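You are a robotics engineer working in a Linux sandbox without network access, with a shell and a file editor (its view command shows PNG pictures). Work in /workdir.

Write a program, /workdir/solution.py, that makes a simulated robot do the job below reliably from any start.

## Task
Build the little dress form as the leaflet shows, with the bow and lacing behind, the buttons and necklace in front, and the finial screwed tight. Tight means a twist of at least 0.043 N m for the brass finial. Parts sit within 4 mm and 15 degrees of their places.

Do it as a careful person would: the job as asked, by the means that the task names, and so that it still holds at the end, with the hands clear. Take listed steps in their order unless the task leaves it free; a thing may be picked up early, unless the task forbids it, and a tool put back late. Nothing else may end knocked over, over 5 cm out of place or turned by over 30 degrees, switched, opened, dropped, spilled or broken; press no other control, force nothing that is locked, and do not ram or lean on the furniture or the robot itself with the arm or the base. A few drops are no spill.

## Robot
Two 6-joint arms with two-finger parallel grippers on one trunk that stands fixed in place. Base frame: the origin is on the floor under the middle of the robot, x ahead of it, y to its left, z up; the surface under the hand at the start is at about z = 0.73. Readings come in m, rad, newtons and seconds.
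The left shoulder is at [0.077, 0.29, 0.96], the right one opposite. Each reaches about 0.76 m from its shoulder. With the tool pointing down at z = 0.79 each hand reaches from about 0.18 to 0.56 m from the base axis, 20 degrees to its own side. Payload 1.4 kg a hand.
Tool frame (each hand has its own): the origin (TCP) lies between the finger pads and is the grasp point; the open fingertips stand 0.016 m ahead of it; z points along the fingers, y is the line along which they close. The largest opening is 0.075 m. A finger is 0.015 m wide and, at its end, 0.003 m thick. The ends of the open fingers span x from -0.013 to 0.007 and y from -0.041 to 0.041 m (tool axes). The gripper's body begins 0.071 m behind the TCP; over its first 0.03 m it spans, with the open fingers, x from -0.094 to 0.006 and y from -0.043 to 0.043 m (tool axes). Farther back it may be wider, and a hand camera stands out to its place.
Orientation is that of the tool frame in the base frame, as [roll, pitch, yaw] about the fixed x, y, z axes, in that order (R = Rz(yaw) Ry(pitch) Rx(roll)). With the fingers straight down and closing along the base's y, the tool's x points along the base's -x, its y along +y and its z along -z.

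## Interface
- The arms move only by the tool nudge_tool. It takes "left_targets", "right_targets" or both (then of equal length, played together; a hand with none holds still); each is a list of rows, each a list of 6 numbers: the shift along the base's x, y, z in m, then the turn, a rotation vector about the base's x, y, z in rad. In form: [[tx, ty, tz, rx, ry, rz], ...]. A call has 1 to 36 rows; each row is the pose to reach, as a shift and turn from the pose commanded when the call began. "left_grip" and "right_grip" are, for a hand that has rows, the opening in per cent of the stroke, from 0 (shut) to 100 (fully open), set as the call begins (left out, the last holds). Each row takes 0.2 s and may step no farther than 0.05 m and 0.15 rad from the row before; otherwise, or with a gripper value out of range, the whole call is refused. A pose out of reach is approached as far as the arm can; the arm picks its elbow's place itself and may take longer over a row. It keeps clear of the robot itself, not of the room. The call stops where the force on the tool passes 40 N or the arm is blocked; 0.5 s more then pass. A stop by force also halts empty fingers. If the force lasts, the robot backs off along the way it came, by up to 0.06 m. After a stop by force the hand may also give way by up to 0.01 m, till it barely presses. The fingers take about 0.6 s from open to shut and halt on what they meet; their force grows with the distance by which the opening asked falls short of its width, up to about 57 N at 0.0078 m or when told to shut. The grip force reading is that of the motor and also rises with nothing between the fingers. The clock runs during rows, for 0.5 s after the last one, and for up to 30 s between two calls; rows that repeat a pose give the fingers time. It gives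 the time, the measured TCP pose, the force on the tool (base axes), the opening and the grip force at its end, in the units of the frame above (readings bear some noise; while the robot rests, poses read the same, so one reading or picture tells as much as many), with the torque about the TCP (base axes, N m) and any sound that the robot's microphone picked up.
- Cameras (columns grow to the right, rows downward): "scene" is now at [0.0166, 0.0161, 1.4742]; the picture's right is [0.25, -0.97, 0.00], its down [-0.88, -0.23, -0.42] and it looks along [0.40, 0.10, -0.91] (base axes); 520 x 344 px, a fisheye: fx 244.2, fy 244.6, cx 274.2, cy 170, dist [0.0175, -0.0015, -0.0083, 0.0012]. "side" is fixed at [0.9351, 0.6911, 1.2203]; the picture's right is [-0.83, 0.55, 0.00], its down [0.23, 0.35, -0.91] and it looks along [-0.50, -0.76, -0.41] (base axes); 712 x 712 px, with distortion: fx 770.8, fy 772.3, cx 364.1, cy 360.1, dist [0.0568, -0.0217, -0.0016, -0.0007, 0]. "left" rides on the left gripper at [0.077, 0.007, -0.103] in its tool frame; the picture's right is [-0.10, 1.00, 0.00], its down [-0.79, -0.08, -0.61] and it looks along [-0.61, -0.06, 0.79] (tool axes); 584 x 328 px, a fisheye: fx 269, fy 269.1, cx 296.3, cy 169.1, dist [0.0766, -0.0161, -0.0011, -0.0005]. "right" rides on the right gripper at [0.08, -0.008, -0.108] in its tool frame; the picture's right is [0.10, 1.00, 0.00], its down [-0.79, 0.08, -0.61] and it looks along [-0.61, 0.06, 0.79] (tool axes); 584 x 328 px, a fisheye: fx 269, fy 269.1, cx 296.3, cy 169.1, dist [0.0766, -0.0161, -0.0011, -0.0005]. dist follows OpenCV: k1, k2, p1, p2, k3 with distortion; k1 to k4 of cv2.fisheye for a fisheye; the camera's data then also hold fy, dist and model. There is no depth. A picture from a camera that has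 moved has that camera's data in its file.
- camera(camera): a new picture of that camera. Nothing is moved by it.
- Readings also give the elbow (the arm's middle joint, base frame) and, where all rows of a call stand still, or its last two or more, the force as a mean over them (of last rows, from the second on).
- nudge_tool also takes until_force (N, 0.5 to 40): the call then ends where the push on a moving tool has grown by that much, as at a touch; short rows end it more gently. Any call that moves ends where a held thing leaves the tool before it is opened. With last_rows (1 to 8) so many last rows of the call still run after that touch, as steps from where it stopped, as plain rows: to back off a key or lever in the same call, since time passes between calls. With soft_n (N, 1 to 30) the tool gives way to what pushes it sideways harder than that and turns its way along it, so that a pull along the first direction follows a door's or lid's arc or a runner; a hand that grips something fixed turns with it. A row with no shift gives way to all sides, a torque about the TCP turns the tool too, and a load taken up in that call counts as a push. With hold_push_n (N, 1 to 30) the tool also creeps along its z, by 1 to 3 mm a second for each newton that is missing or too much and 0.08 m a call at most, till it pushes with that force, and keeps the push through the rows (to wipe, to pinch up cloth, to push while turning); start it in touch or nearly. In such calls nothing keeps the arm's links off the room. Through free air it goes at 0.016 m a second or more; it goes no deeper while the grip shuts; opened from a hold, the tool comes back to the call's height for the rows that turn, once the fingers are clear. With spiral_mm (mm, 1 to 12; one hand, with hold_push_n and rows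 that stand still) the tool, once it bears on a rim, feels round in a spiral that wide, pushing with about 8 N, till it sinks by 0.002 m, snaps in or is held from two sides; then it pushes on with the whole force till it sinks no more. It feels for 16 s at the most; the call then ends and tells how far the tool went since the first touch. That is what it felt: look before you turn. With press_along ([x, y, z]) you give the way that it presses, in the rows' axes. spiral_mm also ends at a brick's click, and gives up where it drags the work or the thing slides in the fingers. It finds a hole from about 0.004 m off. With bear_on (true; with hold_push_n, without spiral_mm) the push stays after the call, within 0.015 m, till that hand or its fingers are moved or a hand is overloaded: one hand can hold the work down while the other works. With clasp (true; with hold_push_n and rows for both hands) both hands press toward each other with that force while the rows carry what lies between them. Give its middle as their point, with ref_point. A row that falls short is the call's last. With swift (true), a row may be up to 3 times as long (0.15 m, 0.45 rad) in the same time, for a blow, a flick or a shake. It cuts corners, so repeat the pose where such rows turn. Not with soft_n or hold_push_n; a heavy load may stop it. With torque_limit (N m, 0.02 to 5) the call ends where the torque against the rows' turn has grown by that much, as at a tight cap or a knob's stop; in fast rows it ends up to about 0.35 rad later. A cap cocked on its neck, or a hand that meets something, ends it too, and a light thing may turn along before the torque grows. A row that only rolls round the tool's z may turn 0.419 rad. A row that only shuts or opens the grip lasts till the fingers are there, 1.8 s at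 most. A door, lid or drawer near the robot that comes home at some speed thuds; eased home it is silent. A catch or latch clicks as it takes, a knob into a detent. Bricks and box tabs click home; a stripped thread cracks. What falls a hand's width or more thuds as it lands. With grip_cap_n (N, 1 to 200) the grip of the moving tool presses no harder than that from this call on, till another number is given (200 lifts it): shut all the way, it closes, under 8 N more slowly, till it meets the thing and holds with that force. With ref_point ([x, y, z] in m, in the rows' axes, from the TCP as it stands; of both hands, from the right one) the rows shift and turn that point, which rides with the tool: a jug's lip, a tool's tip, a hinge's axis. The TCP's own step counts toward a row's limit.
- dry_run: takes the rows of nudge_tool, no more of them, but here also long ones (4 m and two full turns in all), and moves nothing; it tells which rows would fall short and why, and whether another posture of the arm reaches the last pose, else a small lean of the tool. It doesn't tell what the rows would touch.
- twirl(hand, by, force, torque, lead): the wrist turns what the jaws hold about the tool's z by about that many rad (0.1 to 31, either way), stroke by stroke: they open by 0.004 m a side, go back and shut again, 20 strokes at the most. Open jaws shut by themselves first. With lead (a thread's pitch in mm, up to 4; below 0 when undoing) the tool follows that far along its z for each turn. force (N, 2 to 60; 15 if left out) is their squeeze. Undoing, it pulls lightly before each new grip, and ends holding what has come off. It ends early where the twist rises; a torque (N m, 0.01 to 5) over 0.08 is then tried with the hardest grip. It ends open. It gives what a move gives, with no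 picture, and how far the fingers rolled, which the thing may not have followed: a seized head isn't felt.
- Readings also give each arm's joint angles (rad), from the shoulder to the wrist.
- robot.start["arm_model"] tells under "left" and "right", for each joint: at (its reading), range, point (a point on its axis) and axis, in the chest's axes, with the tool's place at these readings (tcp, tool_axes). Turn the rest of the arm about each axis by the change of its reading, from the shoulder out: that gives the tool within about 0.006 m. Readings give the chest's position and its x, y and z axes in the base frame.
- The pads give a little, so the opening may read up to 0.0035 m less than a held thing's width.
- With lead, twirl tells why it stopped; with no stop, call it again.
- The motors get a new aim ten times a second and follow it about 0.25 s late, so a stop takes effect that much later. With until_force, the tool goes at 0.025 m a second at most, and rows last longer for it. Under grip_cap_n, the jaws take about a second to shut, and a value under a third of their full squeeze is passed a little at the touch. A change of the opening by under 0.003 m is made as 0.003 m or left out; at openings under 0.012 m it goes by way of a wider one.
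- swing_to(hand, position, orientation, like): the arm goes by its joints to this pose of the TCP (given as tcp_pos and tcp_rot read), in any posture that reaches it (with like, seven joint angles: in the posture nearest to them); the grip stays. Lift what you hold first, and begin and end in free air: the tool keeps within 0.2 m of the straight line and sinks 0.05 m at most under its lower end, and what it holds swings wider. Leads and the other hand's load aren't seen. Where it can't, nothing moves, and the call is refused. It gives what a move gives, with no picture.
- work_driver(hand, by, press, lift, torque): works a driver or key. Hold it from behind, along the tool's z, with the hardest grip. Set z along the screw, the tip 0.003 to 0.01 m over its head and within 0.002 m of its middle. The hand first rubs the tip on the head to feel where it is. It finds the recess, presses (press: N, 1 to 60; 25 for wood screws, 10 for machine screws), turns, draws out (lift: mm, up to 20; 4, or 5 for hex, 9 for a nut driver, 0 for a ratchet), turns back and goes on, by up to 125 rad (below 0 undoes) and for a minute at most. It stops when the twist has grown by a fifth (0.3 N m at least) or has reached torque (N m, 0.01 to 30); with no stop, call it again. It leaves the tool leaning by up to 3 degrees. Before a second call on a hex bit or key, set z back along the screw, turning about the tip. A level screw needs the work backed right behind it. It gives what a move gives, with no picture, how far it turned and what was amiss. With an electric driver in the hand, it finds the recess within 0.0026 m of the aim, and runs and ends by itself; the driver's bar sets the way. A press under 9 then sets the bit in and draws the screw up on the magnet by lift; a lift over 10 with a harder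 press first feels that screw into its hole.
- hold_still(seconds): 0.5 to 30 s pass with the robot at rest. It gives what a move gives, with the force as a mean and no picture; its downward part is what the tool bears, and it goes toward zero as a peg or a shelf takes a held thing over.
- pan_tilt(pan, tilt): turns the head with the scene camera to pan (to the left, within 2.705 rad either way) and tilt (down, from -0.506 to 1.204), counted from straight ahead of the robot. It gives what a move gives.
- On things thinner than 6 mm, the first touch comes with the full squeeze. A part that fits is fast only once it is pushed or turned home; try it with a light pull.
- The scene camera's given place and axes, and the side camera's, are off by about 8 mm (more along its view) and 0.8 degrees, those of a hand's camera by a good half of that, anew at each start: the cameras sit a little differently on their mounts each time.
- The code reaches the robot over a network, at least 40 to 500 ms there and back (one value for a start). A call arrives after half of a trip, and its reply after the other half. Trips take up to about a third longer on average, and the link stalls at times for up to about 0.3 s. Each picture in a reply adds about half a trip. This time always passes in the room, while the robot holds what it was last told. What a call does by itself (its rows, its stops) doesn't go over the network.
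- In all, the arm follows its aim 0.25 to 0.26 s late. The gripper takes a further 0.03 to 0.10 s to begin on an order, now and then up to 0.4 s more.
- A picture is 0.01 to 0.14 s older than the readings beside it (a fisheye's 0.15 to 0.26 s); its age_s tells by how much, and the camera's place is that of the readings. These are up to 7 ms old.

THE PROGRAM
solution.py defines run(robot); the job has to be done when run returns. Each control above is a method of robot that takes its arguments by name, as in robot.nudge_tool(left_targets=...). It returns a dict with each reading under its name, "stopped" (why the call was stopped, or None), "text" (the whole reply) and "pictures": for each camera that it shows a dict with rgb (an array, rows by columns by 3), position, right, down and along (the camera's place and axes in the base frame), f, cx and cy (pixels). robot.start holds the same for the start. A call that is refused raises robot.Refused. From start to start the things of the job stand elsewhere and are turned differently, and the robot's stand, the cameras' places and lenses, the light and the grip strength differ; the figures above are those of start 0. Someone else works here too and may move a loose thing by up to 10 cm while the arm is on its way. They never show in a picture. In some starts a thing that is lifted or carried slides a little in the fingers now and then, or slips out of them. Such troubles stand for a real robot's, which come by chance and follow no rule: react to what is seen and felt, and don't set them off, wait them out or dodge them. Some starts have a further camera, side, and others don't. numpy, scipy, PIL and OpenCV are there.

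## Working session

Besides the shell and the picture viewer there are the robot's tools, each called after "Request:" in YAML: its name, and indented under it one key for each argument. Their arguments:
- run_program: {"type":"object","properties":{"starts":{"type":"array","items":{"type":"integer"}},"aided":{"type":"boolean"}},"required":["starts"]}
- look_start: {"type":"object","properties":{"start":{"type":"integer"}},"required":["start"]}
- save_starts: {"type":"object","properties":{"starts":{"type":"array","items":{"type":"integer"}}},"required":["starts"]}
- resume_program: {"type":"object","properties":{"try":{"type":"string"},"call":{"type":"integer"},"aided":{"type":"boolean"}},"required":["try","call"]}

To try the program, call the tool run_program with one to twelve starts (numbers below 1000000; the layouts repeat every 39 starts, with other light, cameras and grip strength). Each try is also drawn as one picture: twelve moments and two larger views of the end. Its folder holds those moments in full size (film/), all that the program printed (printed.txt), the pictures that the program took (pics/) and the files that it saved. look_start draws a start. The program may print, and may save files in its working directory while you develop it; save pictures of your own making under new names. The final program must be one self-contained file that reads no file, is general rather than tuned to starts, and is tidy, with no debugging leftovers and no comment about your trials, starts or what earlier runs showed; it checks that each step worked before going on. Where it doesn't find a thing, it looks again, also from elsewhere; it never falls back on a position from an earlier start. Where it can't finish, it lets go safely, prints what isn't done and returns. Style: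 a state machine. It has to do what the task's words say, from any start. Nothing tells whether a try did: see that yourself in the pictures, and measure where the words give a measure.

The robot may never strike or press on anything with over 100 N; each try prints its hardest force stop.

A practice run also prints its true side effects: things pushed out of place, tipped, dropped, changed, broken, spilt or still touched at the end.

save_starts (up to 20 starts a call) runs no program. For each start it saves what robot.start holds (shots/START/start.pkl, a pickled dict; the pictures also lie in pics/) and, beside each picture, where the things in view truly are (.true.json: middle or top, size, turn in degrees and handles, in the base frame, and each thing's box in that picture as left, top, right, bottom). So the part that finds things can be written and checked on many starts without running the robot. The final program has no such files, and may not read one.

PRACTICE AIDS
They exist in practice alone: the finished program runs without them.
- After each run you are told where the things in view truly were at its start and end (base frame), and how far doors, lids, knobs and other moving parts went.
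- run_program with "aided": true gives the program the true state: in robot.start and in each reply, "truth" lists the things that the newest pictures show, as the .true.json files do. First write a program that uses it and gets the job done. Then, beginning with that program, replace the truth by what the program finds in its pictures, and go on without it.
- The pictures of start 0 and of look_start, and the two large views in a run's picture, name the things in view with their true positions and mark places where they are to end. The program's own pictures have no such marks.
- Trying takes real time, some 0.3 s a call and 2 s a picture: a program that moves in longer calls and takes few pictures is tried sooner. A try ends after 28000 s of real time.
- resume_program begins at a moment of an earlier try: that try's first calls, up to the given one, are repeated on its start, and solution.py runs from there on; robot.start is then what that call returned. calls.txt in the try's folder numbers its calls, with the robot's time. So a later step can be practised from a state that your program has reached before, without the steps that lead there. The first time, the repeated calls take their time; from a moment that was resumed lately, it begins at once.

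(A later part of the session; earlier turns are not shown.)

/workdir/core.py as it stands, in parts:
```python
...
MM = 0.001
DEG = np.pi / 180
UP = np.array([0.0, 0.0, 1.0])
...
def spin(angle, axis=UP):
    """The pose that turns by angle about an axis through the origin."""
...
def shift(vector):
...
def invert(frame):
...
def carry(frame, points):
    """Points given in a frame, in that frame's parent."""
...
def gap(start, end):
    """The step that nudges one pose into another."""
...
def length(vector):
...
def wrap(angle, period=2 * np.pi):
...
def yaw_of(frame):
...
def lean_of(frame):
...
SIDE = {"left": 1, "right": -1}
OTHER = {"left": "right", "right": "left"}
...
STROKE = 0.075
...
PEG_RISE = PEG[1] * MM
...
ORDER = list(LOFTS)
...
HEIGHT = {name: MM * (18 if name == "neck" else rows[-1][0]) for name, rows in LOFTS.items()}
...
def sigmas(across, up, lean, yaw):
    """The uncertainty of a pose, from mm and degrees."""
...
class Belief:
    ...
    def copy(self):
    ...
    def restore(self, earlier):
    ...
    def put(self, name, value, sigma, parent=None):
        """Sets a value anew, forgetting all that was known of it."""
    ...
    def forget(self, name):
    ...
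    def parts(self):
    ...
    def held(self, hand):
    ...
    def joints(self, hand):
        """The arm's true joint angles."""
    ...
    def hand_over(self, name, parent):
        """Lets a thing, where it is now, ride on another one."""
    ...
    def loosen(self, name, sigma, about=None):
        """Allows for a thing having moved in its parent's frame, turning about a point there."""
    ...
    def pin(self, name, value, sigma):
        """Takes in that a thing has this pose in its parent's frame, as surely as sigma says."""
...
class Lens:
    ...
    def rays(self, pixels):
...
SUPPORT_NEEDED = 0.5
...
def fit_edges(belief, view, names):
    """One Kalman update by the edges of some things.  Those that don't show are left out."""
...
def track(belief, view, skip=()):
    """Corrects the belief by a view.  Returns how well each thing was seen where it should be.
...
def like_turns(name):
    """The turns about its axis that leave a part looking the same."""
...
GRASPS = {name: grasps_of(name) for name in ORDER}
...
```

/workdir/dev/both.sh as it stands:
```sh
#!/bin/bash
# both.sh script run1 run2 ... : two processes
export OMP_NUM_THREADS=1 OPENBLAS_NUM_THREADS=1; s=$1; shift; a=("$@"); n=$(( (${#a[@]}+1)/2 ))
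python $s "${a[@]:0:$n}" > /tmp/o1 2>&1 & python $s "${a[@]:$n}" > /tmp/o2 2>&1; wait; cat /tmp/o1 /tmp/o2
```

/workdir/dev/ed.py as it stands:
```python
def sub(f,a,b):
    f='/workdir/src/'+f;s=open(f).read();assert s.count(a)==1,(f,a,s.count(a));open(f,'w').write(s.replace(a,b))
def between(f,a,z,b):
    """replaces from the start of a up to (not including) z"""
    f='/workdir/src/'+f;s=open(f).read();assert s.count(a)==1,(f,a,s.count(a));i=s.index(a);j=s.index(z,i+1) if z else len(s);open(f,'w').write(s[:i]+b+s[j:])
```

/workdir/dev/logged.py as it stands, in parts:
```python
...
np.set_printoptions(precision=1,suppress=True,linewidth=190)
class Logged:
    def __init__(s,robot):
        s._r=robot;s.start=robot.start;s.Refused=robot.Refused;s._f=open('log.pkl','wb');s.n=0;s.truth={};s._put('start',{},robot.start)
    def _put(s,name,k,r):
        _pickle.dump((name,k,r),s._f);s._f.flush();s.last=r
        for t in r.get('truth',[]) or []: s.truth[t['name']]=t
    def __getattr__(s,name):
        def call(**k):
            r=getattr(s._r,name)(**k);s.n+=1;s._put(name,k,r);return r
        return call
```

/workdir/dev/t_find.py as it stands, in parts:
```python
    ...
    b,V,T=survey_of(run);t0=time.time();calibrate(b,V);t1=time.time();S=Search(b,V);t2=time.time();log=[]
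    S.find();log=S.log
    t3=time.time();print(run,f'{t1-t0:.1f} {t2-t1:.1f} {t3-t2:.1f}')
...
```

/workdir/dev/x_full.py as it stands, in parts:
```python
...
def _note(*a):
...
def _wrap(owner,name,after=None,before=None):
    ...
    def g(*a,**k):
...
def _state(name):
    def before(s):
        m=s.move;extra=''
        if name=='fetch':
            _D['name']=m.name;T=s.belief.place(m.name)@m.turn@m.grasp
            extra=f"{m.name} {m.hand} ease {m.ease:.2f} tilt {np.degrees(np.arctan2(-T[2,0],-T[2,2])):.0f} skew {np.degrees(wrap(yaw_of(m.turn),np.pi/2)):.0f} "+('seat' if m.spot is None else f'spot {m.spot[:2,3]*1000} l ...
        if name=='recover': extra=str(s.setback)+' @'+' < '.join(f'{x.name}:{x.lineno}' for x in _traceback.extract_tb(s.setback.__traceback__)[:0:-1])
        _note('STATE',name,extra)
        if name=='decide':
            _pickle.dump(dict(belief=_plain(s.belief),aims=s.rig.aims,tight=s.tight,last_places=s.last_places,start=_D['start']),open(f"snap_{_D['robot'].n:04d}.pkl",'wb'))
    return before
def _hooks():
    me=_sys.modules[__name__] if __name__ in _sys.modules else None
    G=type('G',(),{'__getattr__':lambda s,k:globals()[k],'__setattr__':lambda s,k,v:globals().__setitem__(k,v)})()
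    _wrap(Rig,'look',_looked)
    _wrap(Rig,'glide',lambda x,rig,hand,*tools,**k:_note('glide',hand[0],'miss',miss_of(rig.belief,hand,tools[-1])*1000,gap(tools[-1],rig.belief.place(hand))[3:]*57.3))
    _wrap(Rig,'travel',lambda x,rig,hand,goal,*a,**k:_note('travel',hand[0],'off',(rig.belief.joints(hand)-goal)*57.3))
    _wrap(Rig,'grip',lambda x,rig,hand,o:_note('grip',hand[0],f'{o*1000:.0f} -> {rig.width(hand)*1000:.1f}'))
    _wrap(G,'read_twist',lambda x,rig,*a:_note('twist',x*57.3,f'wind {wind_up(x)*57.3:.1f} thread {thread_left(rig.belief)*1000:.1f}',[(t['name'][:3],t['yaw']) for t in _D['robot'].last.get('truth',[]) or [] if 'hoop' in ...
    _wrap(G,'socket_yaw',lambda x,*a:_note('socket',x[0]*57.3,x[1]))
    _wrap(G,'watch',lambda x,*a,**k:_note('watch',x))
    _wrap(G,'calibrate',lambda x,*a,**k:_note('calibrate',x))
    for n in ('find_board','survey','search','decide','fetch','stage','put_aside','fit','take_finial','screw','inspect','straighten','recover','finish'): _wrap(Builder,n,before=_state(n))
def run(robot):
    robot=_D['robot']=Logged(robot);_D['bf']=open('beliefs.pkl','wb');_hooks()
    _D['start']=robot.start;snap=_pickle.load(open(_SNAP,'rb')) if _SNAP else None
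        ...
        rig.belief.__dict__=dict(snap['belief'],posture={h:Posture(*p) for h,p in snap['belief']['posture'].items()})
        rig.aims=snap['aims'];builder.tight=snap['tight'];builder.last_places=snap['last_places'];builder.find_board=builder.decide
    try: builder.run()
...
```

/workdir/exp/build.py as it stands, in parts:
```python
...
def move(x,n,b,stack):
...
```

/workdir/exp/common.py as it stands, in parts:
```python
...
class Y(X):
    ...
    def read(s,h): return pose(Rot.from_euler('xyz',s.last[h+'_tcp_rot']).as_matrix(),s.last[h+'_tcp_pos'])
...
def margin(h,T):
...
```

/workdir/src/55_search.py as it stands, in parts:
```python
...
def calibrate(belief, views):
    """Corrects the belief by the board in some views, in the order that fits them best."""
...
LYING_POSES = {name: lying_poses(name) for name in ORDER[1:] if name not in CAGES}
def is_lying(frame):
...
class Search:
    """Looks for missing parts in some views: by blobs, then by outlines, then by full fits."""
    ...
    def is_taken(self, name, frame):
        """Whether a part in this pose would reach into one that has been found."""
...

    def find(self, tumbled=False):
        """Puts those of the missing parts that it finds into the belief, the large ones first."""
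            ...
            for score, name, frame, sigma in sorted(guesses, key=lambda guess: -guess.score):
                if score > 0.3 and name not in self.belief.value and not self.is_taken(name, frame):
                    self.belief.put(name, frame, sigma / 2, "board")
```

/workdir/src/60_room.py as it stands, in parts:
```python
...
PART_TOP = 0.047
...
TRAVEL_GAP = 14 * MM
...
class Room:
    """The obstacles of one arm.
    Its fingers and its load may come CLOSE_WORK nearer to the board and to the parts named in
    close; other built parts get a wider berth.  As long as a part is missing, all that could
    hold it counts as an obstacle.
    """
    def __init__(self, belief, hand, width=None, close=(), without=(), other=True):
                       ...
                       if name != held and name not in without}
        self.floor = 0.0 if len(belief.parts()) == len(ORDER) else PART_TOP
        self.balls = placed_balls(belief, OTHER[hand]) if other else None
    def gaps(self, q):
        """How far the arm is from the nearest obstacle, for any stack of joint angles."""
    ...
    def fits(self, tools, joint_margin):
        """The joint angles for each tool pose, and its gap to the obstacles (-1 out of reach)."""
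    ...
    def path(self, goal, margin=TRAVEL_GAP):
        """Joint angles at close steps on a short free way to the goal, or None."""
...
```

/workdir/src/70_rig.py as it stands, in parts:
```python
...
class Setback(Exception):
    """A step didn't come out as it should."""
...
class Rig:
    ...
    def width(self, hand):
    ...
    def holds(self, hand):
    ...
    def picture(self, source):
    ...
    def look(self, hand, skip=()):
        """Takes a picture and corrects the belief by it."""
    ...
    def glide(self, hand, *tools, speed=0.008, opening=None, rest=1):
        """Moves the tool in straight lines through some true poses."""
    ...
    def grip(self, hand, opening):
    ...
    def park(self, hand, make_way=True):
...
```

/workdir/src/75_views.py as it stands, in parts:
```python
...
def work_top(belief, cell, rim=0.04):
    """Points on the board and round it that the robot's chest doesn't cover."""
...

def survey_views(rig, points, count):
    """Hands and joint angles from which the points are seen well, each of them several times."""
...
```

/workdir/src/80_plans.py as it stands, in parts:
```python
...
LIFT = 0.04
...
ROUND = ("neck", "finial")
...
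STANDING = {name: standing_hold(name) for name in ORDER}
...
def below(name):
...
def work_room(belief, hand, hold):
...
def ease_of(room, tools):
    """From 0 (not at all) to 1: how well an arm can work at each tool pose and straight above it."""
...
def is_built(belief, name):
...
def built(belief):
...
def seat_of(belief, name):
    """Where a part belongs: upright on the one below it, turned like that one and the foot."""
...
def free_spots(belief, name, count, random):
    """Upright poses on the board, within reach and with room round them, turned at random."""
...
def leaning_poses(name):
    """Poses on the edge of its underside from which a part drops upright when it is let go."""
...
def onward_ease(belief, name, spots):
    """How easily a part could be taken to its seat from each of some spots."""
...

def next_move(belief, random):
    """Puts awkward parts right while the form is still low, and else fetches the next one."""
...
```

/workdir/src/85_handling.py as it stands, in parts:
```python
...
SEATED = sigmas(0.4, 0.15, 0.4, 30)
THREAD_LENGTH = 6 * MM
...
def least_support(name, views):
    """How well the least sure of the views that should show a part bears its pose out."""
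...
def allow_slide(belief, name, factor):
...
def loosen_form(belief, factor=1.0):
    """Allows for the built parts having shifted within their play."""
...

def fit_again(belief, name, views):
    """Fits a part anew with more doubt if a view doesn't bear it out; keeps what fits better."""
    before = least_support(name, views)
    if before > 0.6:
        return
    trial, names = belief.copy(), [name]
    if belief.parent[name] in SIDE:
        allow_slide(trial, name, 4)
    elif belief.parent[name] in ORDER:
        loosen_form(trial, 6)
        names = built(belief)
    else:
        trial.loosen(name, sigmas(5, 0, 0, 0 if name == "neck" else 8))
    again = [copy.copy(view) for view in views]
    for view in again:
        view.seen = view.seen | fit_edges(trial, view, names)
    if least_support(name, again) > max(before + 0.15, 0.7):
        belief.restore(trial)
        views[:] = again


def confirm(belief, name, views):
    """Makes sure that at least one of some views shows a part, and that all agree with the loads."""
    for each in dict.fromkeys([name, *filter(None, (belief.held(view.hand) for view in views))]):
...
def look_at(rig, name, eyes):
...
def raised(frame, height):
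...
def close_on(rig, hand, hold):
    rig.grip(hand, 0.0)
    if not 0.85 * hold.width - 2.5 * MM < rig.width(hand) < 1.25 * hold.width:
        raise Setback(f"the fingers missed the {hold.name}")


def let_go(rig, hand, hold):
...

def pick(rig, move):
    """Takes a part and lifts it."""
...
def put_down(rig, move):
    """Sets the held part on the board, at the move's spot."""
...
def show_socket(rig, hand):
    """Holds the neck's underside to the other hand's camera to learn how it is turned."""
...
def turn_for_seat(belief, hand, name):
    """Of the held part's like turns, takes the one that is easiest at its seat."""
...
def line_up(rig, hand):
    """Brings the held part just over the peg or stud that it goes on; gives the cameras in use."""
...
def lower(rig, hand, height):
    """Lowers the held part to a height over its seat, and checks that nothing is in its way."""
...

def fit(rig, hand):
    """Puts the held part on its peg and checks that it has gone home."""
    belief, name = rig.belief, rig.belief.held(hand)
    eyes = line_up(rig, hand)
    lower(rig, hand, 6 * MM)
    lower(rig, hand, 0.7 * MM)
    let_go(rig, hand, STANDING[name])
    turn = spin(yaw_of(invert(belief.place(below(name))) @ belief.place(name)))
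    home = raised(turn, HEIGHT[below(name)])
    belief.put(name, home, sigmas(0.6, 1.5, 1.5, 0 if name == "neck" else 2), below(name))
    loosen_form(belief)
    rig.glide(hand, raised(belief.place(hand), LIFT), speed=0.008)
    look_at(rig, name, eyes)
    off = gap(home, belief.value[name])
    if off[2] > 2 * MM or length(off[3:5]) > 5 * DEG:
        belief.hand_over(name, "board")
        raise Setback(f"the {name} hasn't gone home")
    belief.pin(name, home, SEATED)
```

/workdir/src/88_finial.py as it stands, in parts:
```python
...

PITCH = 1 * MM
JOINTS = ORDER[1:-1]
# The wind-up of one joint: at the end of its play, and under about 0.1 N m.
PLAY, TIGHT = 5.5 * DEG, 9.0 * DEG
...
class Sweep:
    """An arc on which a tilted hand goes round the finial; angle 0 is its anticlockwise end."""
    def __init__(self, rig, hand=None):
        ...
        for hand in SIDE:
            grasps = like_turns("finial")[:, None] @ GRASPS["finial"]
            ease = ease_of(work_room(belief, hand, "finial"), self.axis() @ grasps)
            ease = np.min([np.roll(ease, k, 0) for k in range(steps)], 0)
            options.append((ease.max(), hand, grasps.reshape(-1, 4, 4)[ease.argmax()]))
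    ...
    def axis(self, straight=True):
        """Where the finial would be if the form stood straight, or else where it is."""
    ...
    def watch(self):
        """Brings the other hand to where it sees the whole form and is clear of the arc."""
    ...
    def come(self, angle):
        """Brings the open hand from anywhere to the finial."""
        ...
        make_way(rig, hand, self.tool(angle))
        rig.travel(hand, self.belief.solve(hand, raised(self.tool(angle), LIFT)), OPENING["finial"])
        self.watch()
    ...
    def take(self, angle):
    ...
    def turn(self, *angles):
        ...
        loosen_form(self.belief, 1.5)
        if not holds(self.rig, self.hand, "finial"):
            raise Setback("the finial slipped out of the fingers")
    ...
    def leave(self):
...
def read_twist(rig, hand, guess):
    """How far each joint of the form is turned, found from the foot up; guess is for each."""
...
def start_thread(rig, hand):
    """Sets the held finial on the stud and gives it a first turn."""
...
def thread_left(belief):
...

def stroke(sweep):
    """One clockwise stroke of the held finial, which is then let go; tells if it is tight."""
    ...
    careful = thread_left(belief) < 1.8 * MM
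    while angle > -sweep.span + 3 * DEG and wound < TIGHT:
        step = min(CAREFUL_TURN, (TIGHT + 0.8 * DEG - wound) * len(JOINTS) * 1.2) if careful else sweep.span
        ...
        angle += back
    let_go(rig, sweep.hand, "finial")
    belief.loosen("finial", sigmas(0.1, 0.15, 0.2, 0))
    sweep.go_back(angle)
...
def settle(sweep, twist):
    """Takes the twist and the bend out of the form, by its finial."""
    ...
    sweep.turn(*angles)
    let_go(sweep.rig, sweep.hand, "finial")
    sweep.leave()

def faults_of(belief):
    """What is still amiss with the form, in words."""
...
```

```bash
cd /workdir/dev && cat > /tmp/e1.py <<'EOF'
import sys; sys.path.insert(0,'/workdir/dev')
from ed import *
f='88_finial.py'
sub(f,'''PITCH = 1 * MM
''','''FINIAL = STANDING["finial"]
PITCH = 1 * MM
''')
sub(f,'''            grasps = like_turns("finial")[:, None] @ GRASPS["finial"]
            ease = ease_of(work_room(belief, hand, "finial"), self.axis() @ grasps)
''','''            grasps = FINIAL.turns[:, None] @ FINIAL.grasps
            ease = ease_of(work_room(belief, hand, FINIAL), self.axis() @ grasps)
''')
sub(f,'OPENING["finial"])','FINIAL.opening)')
sub(f,'''        rig.grip(hand, 0.0)
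        if not holds(rig, hand, "finial"):
            raise Setback("the fingers missed the finial")
''','''        close_on(rig, hand, FINIAL)
''')
sub(f,'if not holds(self.rig, self.hand, "finial"):','if not self.rig.holds(self.hand):')
between(f,'def stroke(sweep):','    while angle','''def stroke(sweep, careful):
    """One clockwise stroke of the held finial, which is then let go; tells if it is tight."""
    rig, belief, eye = sweep.rig, sweep.belief, OTHER[sweep.hand]
    angle, wound = 0.0, PLAY
''')
sub(f,'''    let_go(rig, sweep.hand, "finial")
    belief''','''    let_go(rig, sweep.hand, FINIAL)
    belief''')
sub(f,'let_go(sweep.rig, sweep.hand, "finial")','let_go(sweep.rig, sweep.hand, FINIAL)')
between(f,'def faults_of(belief):',None,'''def faults_of(belief, farthest):
    """What is still amiss with the form, in words."""
    faults, foot = [], belief.place("foot")
    for name in ORDER[1:]:
        frame = belief.place(name)
        turn = wrap(yaw_of(frame) - yaw_of(foot))
        if length((frame - foot)[:2, 3]) > farthest or lean_of(frame) > 8 * DEG:
            faults.append(f"the {name} is out of line")
        if name not in ROUND and abs(turn) > 10 * DEG:
            faults.append(f"the {name} is turned by {turn / DEG:.0f} degrees")
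    return faults


''')

f='85_handling.py'
between(f,'def fit_again(','def confirm(','''def fit_again(belief, name, views):
    """Fits a part anew with more doubt if a view doesn't bear it out; keeps what fits better."""
    for factor in (4, 10):
        before = least_support(name, views)
        if before > 0.6:
            return
        trial, names = belief.copy(), [name]
        if belief.parent[name] in SIDE:
            allow_slide(trial, name, factor)
        elif belief.parent[name] in ORDER:
            loosen_form(trial, factor)
            names = built(belief)
        else:
            trial.loosen(name, factor * sigmas(1, 0, 0, 0 if name == "neck" else 1.5))
        again = [copy.copy(view) for view in views]
        for view in again:
            view.seen = view.seen | fit_edges(trial, view, names)
        if least_support(name, again) > max(before + 0.15, 0.7):
            belief.restore(trial)
            views[:] = again


''')
between(f,'def fit(rig, hand):',None,'''def fit(rig, hand):
    """Puts the held part on its peg and checks that it has gone home."""
    belief, name = rig.belief, rig.belief.held(hand)
    eyes = line_up(rig, hand)
    lower(rig, hand, 6 * MM)
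    lower(rig, hand, 0.7 * MM)
    let_go(rig, hand, STANDING[name])
    turn = spin(yaw_of(invert(belief.place(below(name))) @ belief.place(name)))
    belief.put(name, raised(turn, HEIGHT[below(name)]), sigmas(0.6, 1.5, 1.5, 0 if name == "neck" else 2),
               below(name))
    loosen_form(belief)
    rig.glide(hand, raised(belief.place(hand), LIFT), speed=0.008)
    look_at(rig, name, eyes)
    check_home(belief, name)


def check_home(belief, name):
    """A part that doesn't sit right down on the one below it counts as loose."""
    home = raised(spin(yaw_of(belief.value[name])), HEIGHT[below(name)])
    off = gap(home, belief.value[name])
    if off[2] > 2 * MM + THREAD_LENGTH * (name == "finial") or length(off[3:5]) > 5 * DEG:
        belief.hand_over(name, "board")
        raise Setback(f"the {name} hasn't gone home")
    if name != "finial":
        belief.pin(name, home, SEATED)


def find_on_form(rig, name):
    """Looks from several sides for a missing part at or over its seat; tells if it is there."""
    belief, eyes = rig.belief, free_hands(rig.belief)
    points = carry(seat_of(belief, name), np.outer([-0.02, HEIGHT[name] + 0.02], UP))
    for attempt in range(3):
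        hand, side = eyes[attempt % len(eyes)], spin(2.1 * attempt)[0, :3]
        watch(rig, hand, points, lambda rays: (1.2 + rays @ side) ** 2 / (1 + ((rays[:, 2] - 0.35) / 0.3) ** 2))
        view, trials = rig.look(hand), []
        for rise in np.linspace(0, PEG_RISE, 3):
            trial = belief.copy()
            loosen_form(trial, 3)
            trial.put(name, shift((HEIGHT[below(name)] + rise) * UP),
                      sigmas(1 + 200 * rise, 2, 2 + 400 * rise, 0 if name in ROUND else 6), below(name))
            seen = fit_edges(trial, view, built(trial)).get(name)
            if seen and seen.points > 20 and seen.support > 0.7 and seen.closeness > 0.45:
                trials.append((seen.closeness, trial))
        if trials:
            belief.restore(max(trials, key=lambda each: each[0])[1])
            return True
    return False


''')

f='75_views.py'
sub(f,'''def survey_views(''','''def free_hands(belief):
    return [hand for hand in SIDE if not belief.held(hand)]


def survey_views(''')

f='60_room.py'
sub(f,'''self.floor = 0.0 if len(belief.parts()) == len(ORDER) else PART_TOP''','''self.floor = 0.0 if held or len(belief.parts()) == len(ORDER) else PART_TOP''')
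sub(f,'''As long as a part is missing, all that could
    hold it counts as an obstacle.''','''As long as a part is missing, an empty hand
    keeps above all that could be that part.''')

f='55_search.py'
sub(f,'def find(self, tumbled=False):','def find(self, tumbled, least):')
sub(f,'''                if score > 0.3 and name not in self.belief.value and not self.is_taken(name, frame):
''','''                clear = score > least * (0.8 if name == "finial" else 1)
                if clear and name not in self.belief.value and not self.is_taken(name, frame):
''')

f='80_plans.py'
sub(f,'''def next_move(''','''def spot_aside(belief, hand, hold, random):
    """Where the hand can best put down the part that it holds, or None."""
    name = hold.name
    spots = free_spots(belief, name, 400, random)
    worth = 0.1 + onward_ease(belief, name, spots)
    if hold is not STANDING[name]:
        rests = np.concatenate([leaning_poses(name), LYING_POSES[name]])
        spots = spots @ random.choice(rests, len(spots)) @ random.choice(hold.turns, len(spots))
        worth = np.where(is_lying(spots), 0.02, worth)
    worth = worth * ease_of(work_room(belief, hand, hold), spots @ invert(belief.value[name]))
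    return spots[worth.argmax()] if worth.any() else None


def next_move(''')
EOF
python /tmp/e1.py
cat > /workdir/src/90_builder.py <<'EOF'
# ---------------------------------------------------------------------------------------
# The state machine.
# ---------------------------------------------------------------------------------------

MOST_STEPS, MOST_SETBACKS, MOST_SURVEYS, MOST_TURNS = 180, 25, 4, 10


class Builder:
    """Each state takes one step, checks it and returns the next state; None ends the job."""

    def __init__(self, robot):
        self.robot, self.rig = robot, Rig(robot)
        self.belief = self.rig.belief
        self.move = self.sweep = self.setback = None
        self.last_places = []
        self.setbacks = self.surveys = self.retries = self.settlings = 0
        self.tumbled, self.tight, self.turns = False, False, 0.0

    def run(self):
        state = self.find_board
        for _ in range(MOST_STEPS):
            try:
                state = state()
            except Setback as setback:
                print(f"Setback: {setback}.")
                self.setback, self.setbacks = setback, self.setbacks + 1
                state = self.recover if self.setbacks <= MOST_SETBACKS else None
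            if state is None:
                break
        self.finish()

    def find_board(self):
        rig, belief = self.rig, self.belief
        for pan, tilt in ((-0.15, 1.0), (0.25, 1.1), (-0.4, 0.85)):
            self.robot.pan_tilt(pan=pan, tilt=tilt)
            if find_board(belief, rig.picture("scene")) or "board" in belief.value:
                for hand in SIDE:
                    rig.park(hand)
                    rig.grip(hand, STROKE)
                if find_board(belief, rig.picture("scene")):
                    return self.survey
        print("The board can't be found.")
        return None

    def survey(self):
        """Looks over the whole board, which also shows the arms' errors."""
        if self.surveys == MOST_SURVEYS:
            print("Not found: " + ", ".join(name for name in ORDER if name not in self.belief.value) + ".")
            return None
        self.surveys += 1
        views = survey(self.rig, work_top(self.belief, 0.03), 10)
        if calibrate(self.belief, views) < SUPPORT_NEEDED and not self.belief.parts():
            return self.find_board
        return self.take_in(views)

    def search(self):
        """Looks for a missing part round the place where it was last."""
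        points = work_top(self.belief, 0.02)
        points = points[length((points - self.last_places.pop())[:, :2]) < 0.13]
        return self.take_in(survey(self.rig, points, 4))

    def take_in(self, views):
        belief, had_foot = self.belief, "foot" in self.belief.value
        Search(belief, views).find(self.tumbled, 0.5 - 0.05 * max(self.surveys - 1, 0))
        self.tumbled = True
        for view in views:
            track(belief, view)
        if "foot" in belief.value and not had_foot:
            foot = belief.value["foot"]
            belief.value["foot"] = foot @ spin(wrap(yaw_of(foot), np.pi / 2) - yaw_of(foot))
        return self.decide

    def decide(self):
        belief = self.belief
        whole = len(belief.parts()) == len(ORDER)
        if len(free_hands(belief)) < len(SIDE):
            self.retries += 1
            return self.fit if whole and self.move.spot is None and self.retries < 3 else self.put_aside
        if not whole:
            return self.search if self.last_places else self.survey
        self.surveys, self.last_places = 0, []
        if is_built(belief, "finial"):
            return self.inspect if self.tight else self.take_finial
        self.move = next_move(belief, self.rig.random)
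        if self.move is None:
            raise Setback("no hand can fetch the next part")
        return self.fetch

    def fetch(self):
        self.retries = 0
        pick(self.rig, self.move)
        return self.fit if self.move.spot is None else self.stage

    def stage(self):
        put_down(self.rig, self.move)
        return self.decide

    def put_aside(self):
        """Frees the hand of a part that can't go on the way it is held."""
        spot = spot_aside(self.belief, self.move.hand, self.move.hold, self.rig.random)
        if spot is None:
            raise Setback(f"there is no place for the {self.move.hold.name}")
        self.move = self.move._replace(spot=spot)
        return self.stage()

    def fit(self):
        hand, name = self.move.hand, self.move.hold.name
        if name == "neck":
            show_socket(self.rig, hand)
        if not turn_for_seat(self.belief, hand, name):
            return self.put_aside
        if name == "finial":
            self.sweep, self.turns = start_thread(self.rig, hand), 0.0
            return self.screw
        fit(self.rig, hand)
        return self.decide

    def take_finial(self):
        self.sweep = Sweep(self.rig)
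        self.sweep.come(0.0)
        self.sweep.take(0.0)
        return self.screw

    def screw(self):
        self.turns += self.sweep.span / (2 * np.pi)
        left = min(THREAD_LENGTH - PITCH * self.turns, thread_left(self.belief) - 0.25 * MM)
        self.tight = stroke(self.sweep, careful=left < 0.45 * MM)
        if self.tight or self.turns > MOST_TURNS:
            self.sweep.leave()
            return self.inspect
        self.sweep.take(0.0)
        return self.screw

    def inspect(self):
        """Looks whether the form stands straight and untwisted."""
        self.sweep = Sweep(self.rig)
        self.sweep.watch()
        guess = [yaw_of(self.belief.value[name]) for name in JOINTS]
        read_twist(self.rig, OTHER[self.sweep.hand], guess)
        return self.straighten if faults_of(self.belief, 2.5 * MM) and self.settlings < 3 else None

    def straighten(self):
        belief = self.belief
        self.settlings += 1
        settle(self.sweep, yaw_of(invert(belief.place("foot")) @ belief.place("neck")))
        read_twist(self.rig, OTHER[self.sweep.hand], PLAY * np.array([-1, 1, 1, -1, -1, 1, 1, -1]))
        return self.inspect

    def recover(self):
        """Gets the hands clear after a setback and forgets what is no longer known."""
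        rig, belief = self.rig, self.belief
        lost = {self.setback.name} if isinstance(self.setback, Lost) else set()
        lost |= {belief.held(hand) for hand in SIDE if belief.held(hand) and not rig.holds(hand)}
        places = {name: belief.place(name)[:3, 3] for name in lost if name in belief.value}
        for name in places:
            if belief.parent[name] in SIDE or not is_built(belief, name):
                continue
            for above in built(belief)[ORDER.index(name) + 1:]:
                belief.forget(above)
        for hand in SIDE:
            if belief.held(hand) in (None, *lost) and (rig.holds(hand) or rig.width(hand) < 0.02):
                rig.grip(hand, max(rig.width(hand) + 12 * MM, FINIAL.opening))
            above, room = raised(belief.place(hand), LIFT), Room(belief, hand, other=False, without=lost)
            near = Room(belief, hand, other=False).gaps(belief.joints(hand)) < TRAVEL_GAP
            if near and room.fits(above, 0.0)[1] > -1:
                rig.glide(hand, above)
        for name, place in places.items():
            belief.forget(name)
            self.last_places.append(place)
        return self.examine if places else self.decide

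    def examine(self):
        """Looks whether a part that was lost at the form is on it."""
        belief, count = self.belief, len(built(self.belief))
        name = ORDER[min(count, len(ORDER) - 1)]
        if count and name not in belief.value:
            near = length((self.last_places[-1] - belief.place("foot")[:3, 3])[:2]) < 0.03
            if near and find_on_form(self.rig, name):
                check_home(belief, name)
        return self.decide

    def finish(self):
        """Puts down what is still held, takes the hands clear and says what isn't done."""
        belief = self.belief
        steps = [self.put_aside] * (len(free_hands(belief)) < len(SIDE))
        steps += [lambda hand=hand: self.rig.park(hand) for hand in SIDE if "board" in belief.value]
        for step in steps:
            try:
                step()
            except Setback as setback:
                print(f"Setback: {setback}.")
        undone = [f"the {name} isn't fitted" for name in ORDER[1:] if not is_built(belief, name)]
        undone = undone or faults_of(belief, 4 * MM) + ["the finial isn't tight"] * (not self.tight)
        print("Not done: " + "; ".join(undone) + "." if undone else "The dress form is built.")


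def run(robot):
    Builder(robot).run()
EOF
cd /workdir; cat dev/util.py | head -120
```

```text
import sys; sys.path.insert(0,'/workdir')
import core
from core import *
import pickle, time
from mont import mont
np.set_printoptions(precision=2,suppress=True,linewidth=190)
TN={'cast foot':'foot','turned column':'column','large skirt hoop':'large hoop','middle skirt hoop':'middle hoop','small skirt hoop':'small hoop','hip block':'hip','corset block':'corset','bust block':'bust','neck piece':'neck','brass finial':'finial','teal project board':'board'}
OFF={'hip':-.005,'corset':.0026,'bust':.0033}
def tpose(t):
    n=TN[t['name']];y=np.radians(t['yaw']);o=OFF.get(n,0)
    if n=='board': return pose(rot(UP*y),[*t['centre'][:2],.739])
    if n=='finial' and t['tilt']>60:
        R=rot(UP*y)@rot([0,np.pi/2,0]);return pose(R,np.array(t['centre'])-R[:,2]*.011)
    return pose(rot(UP*y),[t['centre'][0]-o*np.sin(y),t['centre'][1]+o*np.cos(y),t['foot_top_z'][0]])
def readlog(path):
    L=[]
    with open(path,'rb') as f:
        while True:
            try: x=pickle.load(f)
            except EOFError: break
            if isinstance(x,list): L+=x
            else: L.append(x)
    return L
def old_views(run):
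    """views of the hand cameras in an old log, with the truth at that time"""
    L=readlog(f'/workdir/runs/{run}/log.pkl');post={};T={};out=[]
    for name,k,r in L:
        if 't' in r:
            for h in SIDE:
                q=np.array(r[h+'_joint angles'])[JOINTS_READ]
                sense=np.clip(post[h].sense+(q-post[h].q)/.004,-1,1) if h in post else np.zeros(6)
                post[h]=Posture(q,sense,r[h+'_width'])
        now=set()
        for t in r.get('truth',[]):
            if t['name'] in TN: T[TN[t['name']]]=t;now.add(TN[t['name']])
        if name=='camera' and k['camera'] in SIDE:
            v=View(k['camera'],r['pictures'][k['camera']],post);v.truth=dict(T);v.now=now;v.tag=r.get('tag','');out.append(v)
    return out
def dots(im,uv,col,s):
    for u in uv:
        if np.all(np.abs(u)<5000): cv2.circle(im,tuple(int(round(((a+.5)*s-.5)*8)) for a in u),int(5+s),col,-1,cv2.LINE_AA,3)
def overlay(b,v,s=1.5,names=None,mask=False,gamma=.7):
    im=cv2.resize((255*(v.image[:,:,::-1]/255.)**gamma).astype(np.uint8),None,fx=s,fy=s,interpolation=cv2.INTER_CUBIC)
    v.aim(b);fr={n:b.place(n) for n in b.parts()}
    if mask:
        m=cv2.resize(v.covered,im.shape[1::-1]);im[cv2.morphologyEx(m,cv2.MORPH_GRADIENT,np.ones((2,2),np.uint8))>0]=(255,0,255)
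    for n in names or ['board',v.hand]+b.parts():
        if n is None: continue
        t=Trace(v,b,n);t.drop_hidden(v,fr)
        if len(t)<3: continue
        t.link(b,b.motion(v.camera));t.measure(v,3);w=t.match(np.zeros(len(b.cov)),.8)[1]
        dots(im,t.pixels[w>.5],(0,255,0),s);dots(im,t.pixels[w<=.5],(0,0,255),s)
    return im
def brief(seen): return ' '.join(f'{n[:3]}:{s.support:.2f}/{s.points}' for n,s in seen.items())
def err(A,B): return gap(A,B)*np.r_[[1000]*3,[57.3]*3]
class Fake:
    def __init__(s,st): s.start=st
    def camera(s,camera): return s.start
class End(BaseException): pass
class Replay:
    class Refused(Exception): pass
    def __init__(s,run): s.L=readlog(f'/workdir/runs/{run}/log.pkl');s.start=s.L[0][2];s.i=0;s.truth={};s.off=0;s._t(s.start)
    def _t(s,r):
        for t in r.get('truth',[]) or []: s.truth[TN.get(t['name'],t['name'])]=t
    def __getattr__(s,name):
        def call(**k):
            s.i+=1
            if s.i>=len(s.L): raise End('log ends')
            n,kk,r=s.L[s.i]
            if n!=name or k.get('camera')!=kk.get('camera'): raise End(f'diverged at {s.i}: {name} {k.get("camera")} vs {n} {kk.get("camera")}')
            s._t(r);return r
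        return call
def survey_of(run):
    """belief after the head pictures, hand views and truth of a survey log"""
    L=readlog(f'/workdir/runs/{run}/log.pkl');f=Fake(L[0][2]);rig=Rig(f);b=rig.belief;V=[];T={}
    for name,k,r in L:
        for t in r.get('truth',[]) or []: T.setdefault(TN.get(t['name'],t['name']),t)
        if 't' in r:
            rig.reading=r
            for h in SIDE:
                q=rig.angles(h);b.move_arm(h,Posture(q,sense_after(b.posture[h].sense,[q-b.posture[h].q])[-1],rig.width(h)))
        if name=='camera':
            f.start=r;v=rig.picture(k['camera'])
            if v.hand: V.append(v)
            elif not V: find_board(b,v)
            if len(V)==10: break
    return b,V,T
import glob,os
SURVEYS=sorted(os.path.basename(p) for p in glob.glob('/workdir/runs/02[34]_*'))
def crop(b,v,point,half=40,s=4,names=(),gamma=.8):
    """enlarged crop round a world point, with the outlines of some things"""
    v.aim(b);u=v.pixels(point);M=np.array([[s,0,(half-u[0])*s],[0,s,(half-u[1])*s]])
    im=cv2.warpAffine((255*(v.image[:,:,::-1]/255.)**gamma).astype(np.uint8),M,(2*half*s,)*2,flags=cv2.INTER_CUBIC)
    fr={n:b.place(n) for n in b.parts()}
    for n in names:
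        if n not in b.value: continue
        t=Trace(v,b,n);t.drop_hidden(v,fr)
        if len(t)<3: continue
        t.link(b,b.motion(v.camera));t.measure(v,3);w=t.match(np.zeros(len(b.cov)),.8)[1]
        for p,ww in zip(t.pixels,w): cv2.circle(im,tuple(np.round((M@np.r_[p,1])*8).astype(int)),9,(0,255,0) if ww>.5 else (0,0,255),-1,cv2.LINE_AA,3)
    return im
def unplain(d):
    b=object.__new__(Belief);b.__dict__=dict(d,posture={h:Posture(*p) for h,p in d['posture'].items()});return b
def looks_of(run):
    """{call number: (belief after the look, view)} of a full run"""
    L=readlog(f'/workdir/runs/{run}/log.pkl');out={}
    for n,hand,d in readlog(f'/workdir/runs/{run}/beliefs.pkl'):
        b=unplain(d);v=View(hand,L[n][2]['pictures'][hand],b.posture);v.truth={TN[t['name']]:t for t in L[n][2].get('truth',[]) or [] if t['name'] in TN};out[n]=(b,v)
    return out
```

```bash
cd /workdir/dev && cat > /tmp/e2.py <<'EOF'
import sys; sys.path.insert(0,'/workdir/dev')
from ed import *
f='90_builder.py'
between(f,'    def recover(self):','    def examine','''    def recover(self):
        """Forgets what is no longer known after a setback, and gets the hands clear."""
        rig, belief = self.rig, self.belief
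        lost = {self.setback.name} if isinstance(self.setback, Lost) else set()
        lost |= {belief.held(hand) for hand in SIDE if belief.held(hand) and not rig.holds(hand)}
        for name in lost:
            self.last_places.append(belief.place(name)[:3, 3])
            belief.forget(name)
        for hand in SIDE:
            back_off(rig, hand, LIFT if lost else TRAVEL_GAP)
        return self.examine if lost else self.decide

''')
f='85_handling.py'
sub(f,'''def pick(rig, move):''','''def back_off(rig, hand, margin):
    """Opens a hand that shouldn't hold anything, and lifts it if something is within the margin."""
    belief = rig.belief
    if not belief.held(hand) and (rig.holds(hand) or rig.width(hand) < 0.02):
        rig.grip(hand, max(rig.width(hand) + 12 * MM, 0.03))
    room, above = Room(belief, hand), raised(belief.place(hand), LIFT)
    now = room.gaps(belief.joints(hand))
    if now < margin and room.fits(above, 0.0)[1] > min(now, TRAVEL_GAP):
        rig.glide(hand, above)


def pick(rig, move):''')
EOF
python /tmp/e2.py
python - <<'EOF'
import re
f='/workdir/dev/x_full.py';s=open(f).read()
s=s.replace("_D['name']=m.name;T=s.belief.place(m.name)@m.turn@m.grasp","_D['name']=m.hold.name;T=s.belief.place(m.hold.name)@m.turn@m.grasp").replace('f"{m.name} {m.hand}','f"{m.hold.name} {m.hand}')
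s=s.replace("'recover','finish')","'recover','examine','finish')")
s=s.replace("    _wrap(G,'calibrate'","    _wrap(G,'find_on_form',lambda x,*a,**k:_note('find_on_form',x))\n    _wrap(Search,'find',lambda x,S,*a,**k:_note('found',' '.join(f'{n[:3]}:{max(g.score for g in S.log if g.name==n):.2f}'+('' if n in S.belief.value else '(MISSING)') for n in ORDER if any(g.name==n for g in S.log))))\n    _wrap(G,'calibrate'")
s=s.replace("last_places=s.last_places,","last_places=s.last_places,turns=s.turns,")
s=s.replace("builder.find_board=builder.decide","builder.turns=snap.get('turns',0);builder.tumbled=True;builder.find_board=builder.decide")
s=s.replace("        if name=='decide':","        if name=='decide' and not any(s.belief.held(h) for h in SIDE):")
open(f,'w').write(s)
f='/workdir/dev/logged.py';s=open(f).read()
s=s.replace("            r=getattr(s._r,name)(**k)","            if s.n>=_CAP: raise RuntimeError('call cap')\n            r=getattr(s._r,name)(**k)").replace("class Logged:","_CAP=900\nclass Logged:")
open(f,'w').write(s)
f='/workdir/dev/t_plan.py';s=open(f).read()
s=s.replace("m.name","m.hold.name");open(f,'w').write(s)
f='/workdir/dev/t_find.py';s=open(f).read()
s=s.replace("S.find()","S.find(False,.5)");open(f,'w').write(s)
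EOF
bash build.sh x_full.py; cd /workdir/dev; time bash both.sh t_plan.py $(seq 0 38)
```

```text
0 fin>r45/-24:0.29(1s) nec>l30/30:0.89(2s) bus>l50/50:0.62(1s) bus>r25/25:0.99(1s) || l30:1.0 l55:0.1[SK10] r30:1.0 l35:1.0 r35:0.3 r30:1.0 r30:1.0 r40:0.9 r45:0.7 7s
1 fin>r30/-39:0.26(1s) || l30:1.0 l30:1.0 r30:1.0 l30:1.0 r30:1.0 l30:1.0 l35:0.6 r30:1.0 r40:0.9 3s
2 fin>r45/-24:0.26(1s) bus>l40/40:0.89(0s) || l30:1.0 l45:0.8 r30:1.0 l30:1.0 r40:0.3 r30:1.0 r30:1.0 r35:1.0 r50:0.7 3s
3 fin>r45/-24:0.30(1s) nec>l30/30:1.00(3s) || l30:1.0 l40:0.9 r30:1.0 l30:1.0 r35:0.9 r30:1.0 l35:1.0 r30:1.0 r45:0.8 6s
4 fin>l30/-39:0.06(1s) bus>l30/30:1.00(0s) || l30:1.0 l30:1.0 l30:1.0 l30:1.0 r40:0.4 r30:1.0 l30:1.0 r30:1.0 l45:0.8 2s
5 lar>r45/45:0.07[SK-20](0s) || l30:1.0 r30:1.0 r30:1.0 l35:1.0 r20:0.6 r30:1.0 l45:0.8 r35:1.0 r40:0.6 1s
6 fin>l30/18:0.95(2s) fin>r-35/46:0.22(0s) bus>r30/30:1.00(1s) cor>r30/30:1.00(1s) || l30:1.0 l55:0.4 r30:1.0 l35:1.0 r35:0.3 r30:1.0 r30:1.0 r40:0.9 r45:0.7 4s
7 fin>r45/-24:0.37(1s) bus>l30/30:0.99(0s) || l30:1.0 r40:0.9 r30:1.0 r30:1.0 r25:0.8 r30:1.0 r25:1.0 r30:1.0 r35:1.0 2s
8 fin>l-22/46:0.34(1s) bus>l30/30:1.00(0s) cor>l30/30:1.00(1s) || l30:1.0 l30:1.0 r30:1.0 l30:1.0 l30:1.0 l30:1.0 l30:1.0 r35:1.0 r40:0.9 3s
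9 fin>l45/-24:0.20(1s) bus>l40/40:0.89(0s) hip>r30/30:1.00(1s) || l30:1.0 l40:0.9 r30:1.0 l30:1.0 r30:1.0 r30:1.0 r30:1.0 r35:0.3 r45:0.8 2s
10 fin>l-22/47:0.29(2s) || l30:1.0 l30:1.0 r30:1.0 l30:1.0 r10:0.2 l30:1.0 r30:0.5 r30:1.0 r40:0.9 3s
11 fin>l-22/46:0.27(1s) hip>r30/30:1.00(1s) || l30:1.0 l40:0.9 l30:1.0 l30:1.0 r30:1.0 r30:1.0 l45:0.8 l40:0.9 l45:0.7 4s
12 fin>l-22/46:0.27(1s) || l30:1.0 l40:0.9 l30:1.0 l30:1.0 r25:1.0 r35:1.0 l35:1.0 l35:0.9 l45:0.7 3s
13 fin>l-22/49:0.09(1s) lar>r45/45:0.07[SK-20](1s) || l30:1.0 r30:1.0 r30:1.0 l35:1.0 r30:1.0 r30:1.0 r60:0.4 r35:1.0 r40:0.9 3s
14 fin>r45/-24:0.30(1s) || l30:1.0 l40:0.9 r30:1.0 l30:1.0 r30:0.9 r30:1.0 l35:1.0 r30:1.0 r45:0.8 3s
15 fin>r45/-24:0.37(1s) || l30:1.0 r30:1.0 r30:1.0 l30:1.0 r15:0.5 r30:1.0 r50:0.5 r30:0.3 r35:1.0 3s
16 fin>r37/-31:0.32(1s) nec>r30/30:0.97(3s) bus>l30/30:0.96(2s) hip>r30/30:1.00(2s) || l30:1.0 l30:1.0 r30:1.0 l30:1.0 r30:1.0 l30:1.0 l35:1.0 r30:1.0 r35:0.9 10s
17 fin>l-22/46:0.34(1s) || l30:1.0 r35:1.0 r30:1.0 l30:1.0 r25:1.0 r30:1.0 l35:0.2[SK-10] r30:1.0 r40:0.9 3s
18 fin>l37/-32:0.12(1s) || l30:1.0 l30:1.0 r30:1.0 l30:1.0 r30:1.0 r30:1.0 l25:0.7 r35:1.0 l45:0.7 3s
19 fin>r37/-31:0.24(1s) bus>l30/30:1.00(0s) || l30:1.0 l30:1.0 r30:1.0 l30:1.0 l40:0.5 r30:1.0 l30:1.0 r35:0.4 r35:1.0 4s
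20 fin>l-22/46:0.31(1s) hip>r30/30:1.00(1s) || l30:1.0 l40:0.9 r30:1.0 l30:1.0 r30:1.0 r30:1.0 l55:0.6 r35:0.4 r45:0.8 3s
21 fin>l45/-24:0.32(0s) hip>r30/30:1.00(0s) || l30:1.0 l35:1.0 l30:1.0 l30:1.0 r30:1.0 r30:1.0 l25:1.0 r35:0.9 r40:0.8 2s
22 fin>r45/-24:0.28(1s) bus>l30/30:1.00(0s) hip>r30/30:1.00(1s) || l30:1.0 l40:0.9 l30:1.0 l30:1.0 r30:1.0 r35:1.0 l30:1.0 r45:0.6 l45:0.7 3s
23 fin>r30/18:0.95(3s) fin>r-35/46:0.11(0s) || l35:1.0 r35:1.0 r30:1.0 l30:1.0 l30:0.8 r30:1.0 l35:1.0 r30:0.5 r40:0.9 4s
24 fin>l30/18:0.95(2s) fin>l27/27:1.00(1s) fin>l50/-31:0.10(0s) nec>r30/30:0.90(3s) bus>l35/35:0.88(0s) hip>l30/30:1.00(1s) || l30:1.0 l35:1.0 l30:1.0 l30:1.0 l30:1.0 r30:1.0 r25:1.0 r35:0.9 r40:0.9 8s
25 fin>l30/18:0.95(1s) fin>r27/27:1.00(1s) fin>r42/-39:0.20(0s) bus>l50/50:0.67(0s) hip>l30/30:1.00(1s) || l30:1.0 l40:0.9 r30:1.0 l30:1.0 l30:1.0 r30:1.0 r30:1.0 r30:1.0 r40:0.7 6s
26 fin>l-22/46:0.26(1s) bus>l45/45:0.79(0s) || l30:1.0 l45:0.2[SK-10] r30:1.0 l30:1.0 l30:1.0 r30:1.0 r30:1.0 r35:1.0 r50:0.7 3s
27 fin>l15/3:0.16(2s) fin>l-34/46:0.27(1s) sma>r30/30:1.00(5s) || l30:1.0 l30:1.0 r30:1.0 r30:1.0 r30:1.0 r30:1.0 r45:0.7 r30:1.0 r40:0.9 10s
28 fin>l45/-24:0.27(1s) bus>l35/35:0.96(0s) || l30:1.0 l40:0.9 r30:1.0 l30:1.0 r30:1.0 r30:1.0 l30:1.0 l40:0.9 l45:0.7 3s
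29 bus>l30/30:1.00(0s) || l30:1.0 l30:1.0 r30:1.0 l30:1.0 r30:0.6 r30:1.0 r30:1.0 r30:1.0 l50:0.7 3s
30 fin>l-22/46:0.13(1s) bus>l30/30:1.00(0s) || l40:0.9 l30:1.0 r30:1.0 l30:1.0 r25:0.9 r30:1.0 l30:1.0 r30:1.0 r40:0.9 3s
31 fin>r-22/46:0.30(1s) bus>l30/30:0.85(0s) || l30:1.0 l40:0.9 r30:1.0 l30:1.0 l30:1.0 r30:1.0 r25:1.0 r35:0.4 r45:0.8 3s
32 fin>r30/18:0.95(2s) fin>l50/-32:0.27(1s) bus>l30/30:1.00(0s) || l30:1.0 l30:1.0 r30:1.0 l30:1.0 r30:0.7 r30:1.0 l30:1.0 r30:1.0 r35:0.9 5s
33 fin>r30/-41:0.24(1s) || l30:1.0 l30:1.0 r25:1.0 l30:1.0 r30:0.7 r30:1.0 l30:1.0 r40:0.3 r35:0.9 3s
34 fin>r37/-32:0.31(1s) nec>l30/30:1.00(2s) bus>l30/30:1.00(0s) || l30:1.0 l30:1.0 r15:0.8 l30:1.0 r5:0.6 r30:1.0 l30:1.0 r30:1.0 r30:0.9 5s
35 fin>r30/-39:0.08(1s) || l30:1.0 l30:1.0 r30:1.0 l30:1.0 l30:1.0 l30:1.0 l35:1.0 r30:0.7 r40:0.9 3s
36 nec>l30/30:0.89(4s) hip>l37/20:0.60(1s) || l30:1.0 l40:0.9 r30:1.0 l30:1.0 r30:1.0 r30:1.0 l50:0.6 l40:0.9 l45:0.7 6s
37 fin>r30/-0:0.53(2s) fin>r42/-41:0.22(1s) || l30:1.0 l30:1.0 r30:1.0 l30:1.0 r30:1.0 r30:1.0 l25:0.1[SK10] r30:1.0 r35:0.9 5s
38 fin>r-22/46:0.36(1s) bus>l30/30:1.00(0s) || l30:1.0 l30:1.0 r30:1.0 l30:1.0 r10:0.3 r30:1.0 l30:1.0 r30:1.0 r35:0.9 4s
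real	1m22.610s
user	2m30.300s
sys	0m0.508s
```

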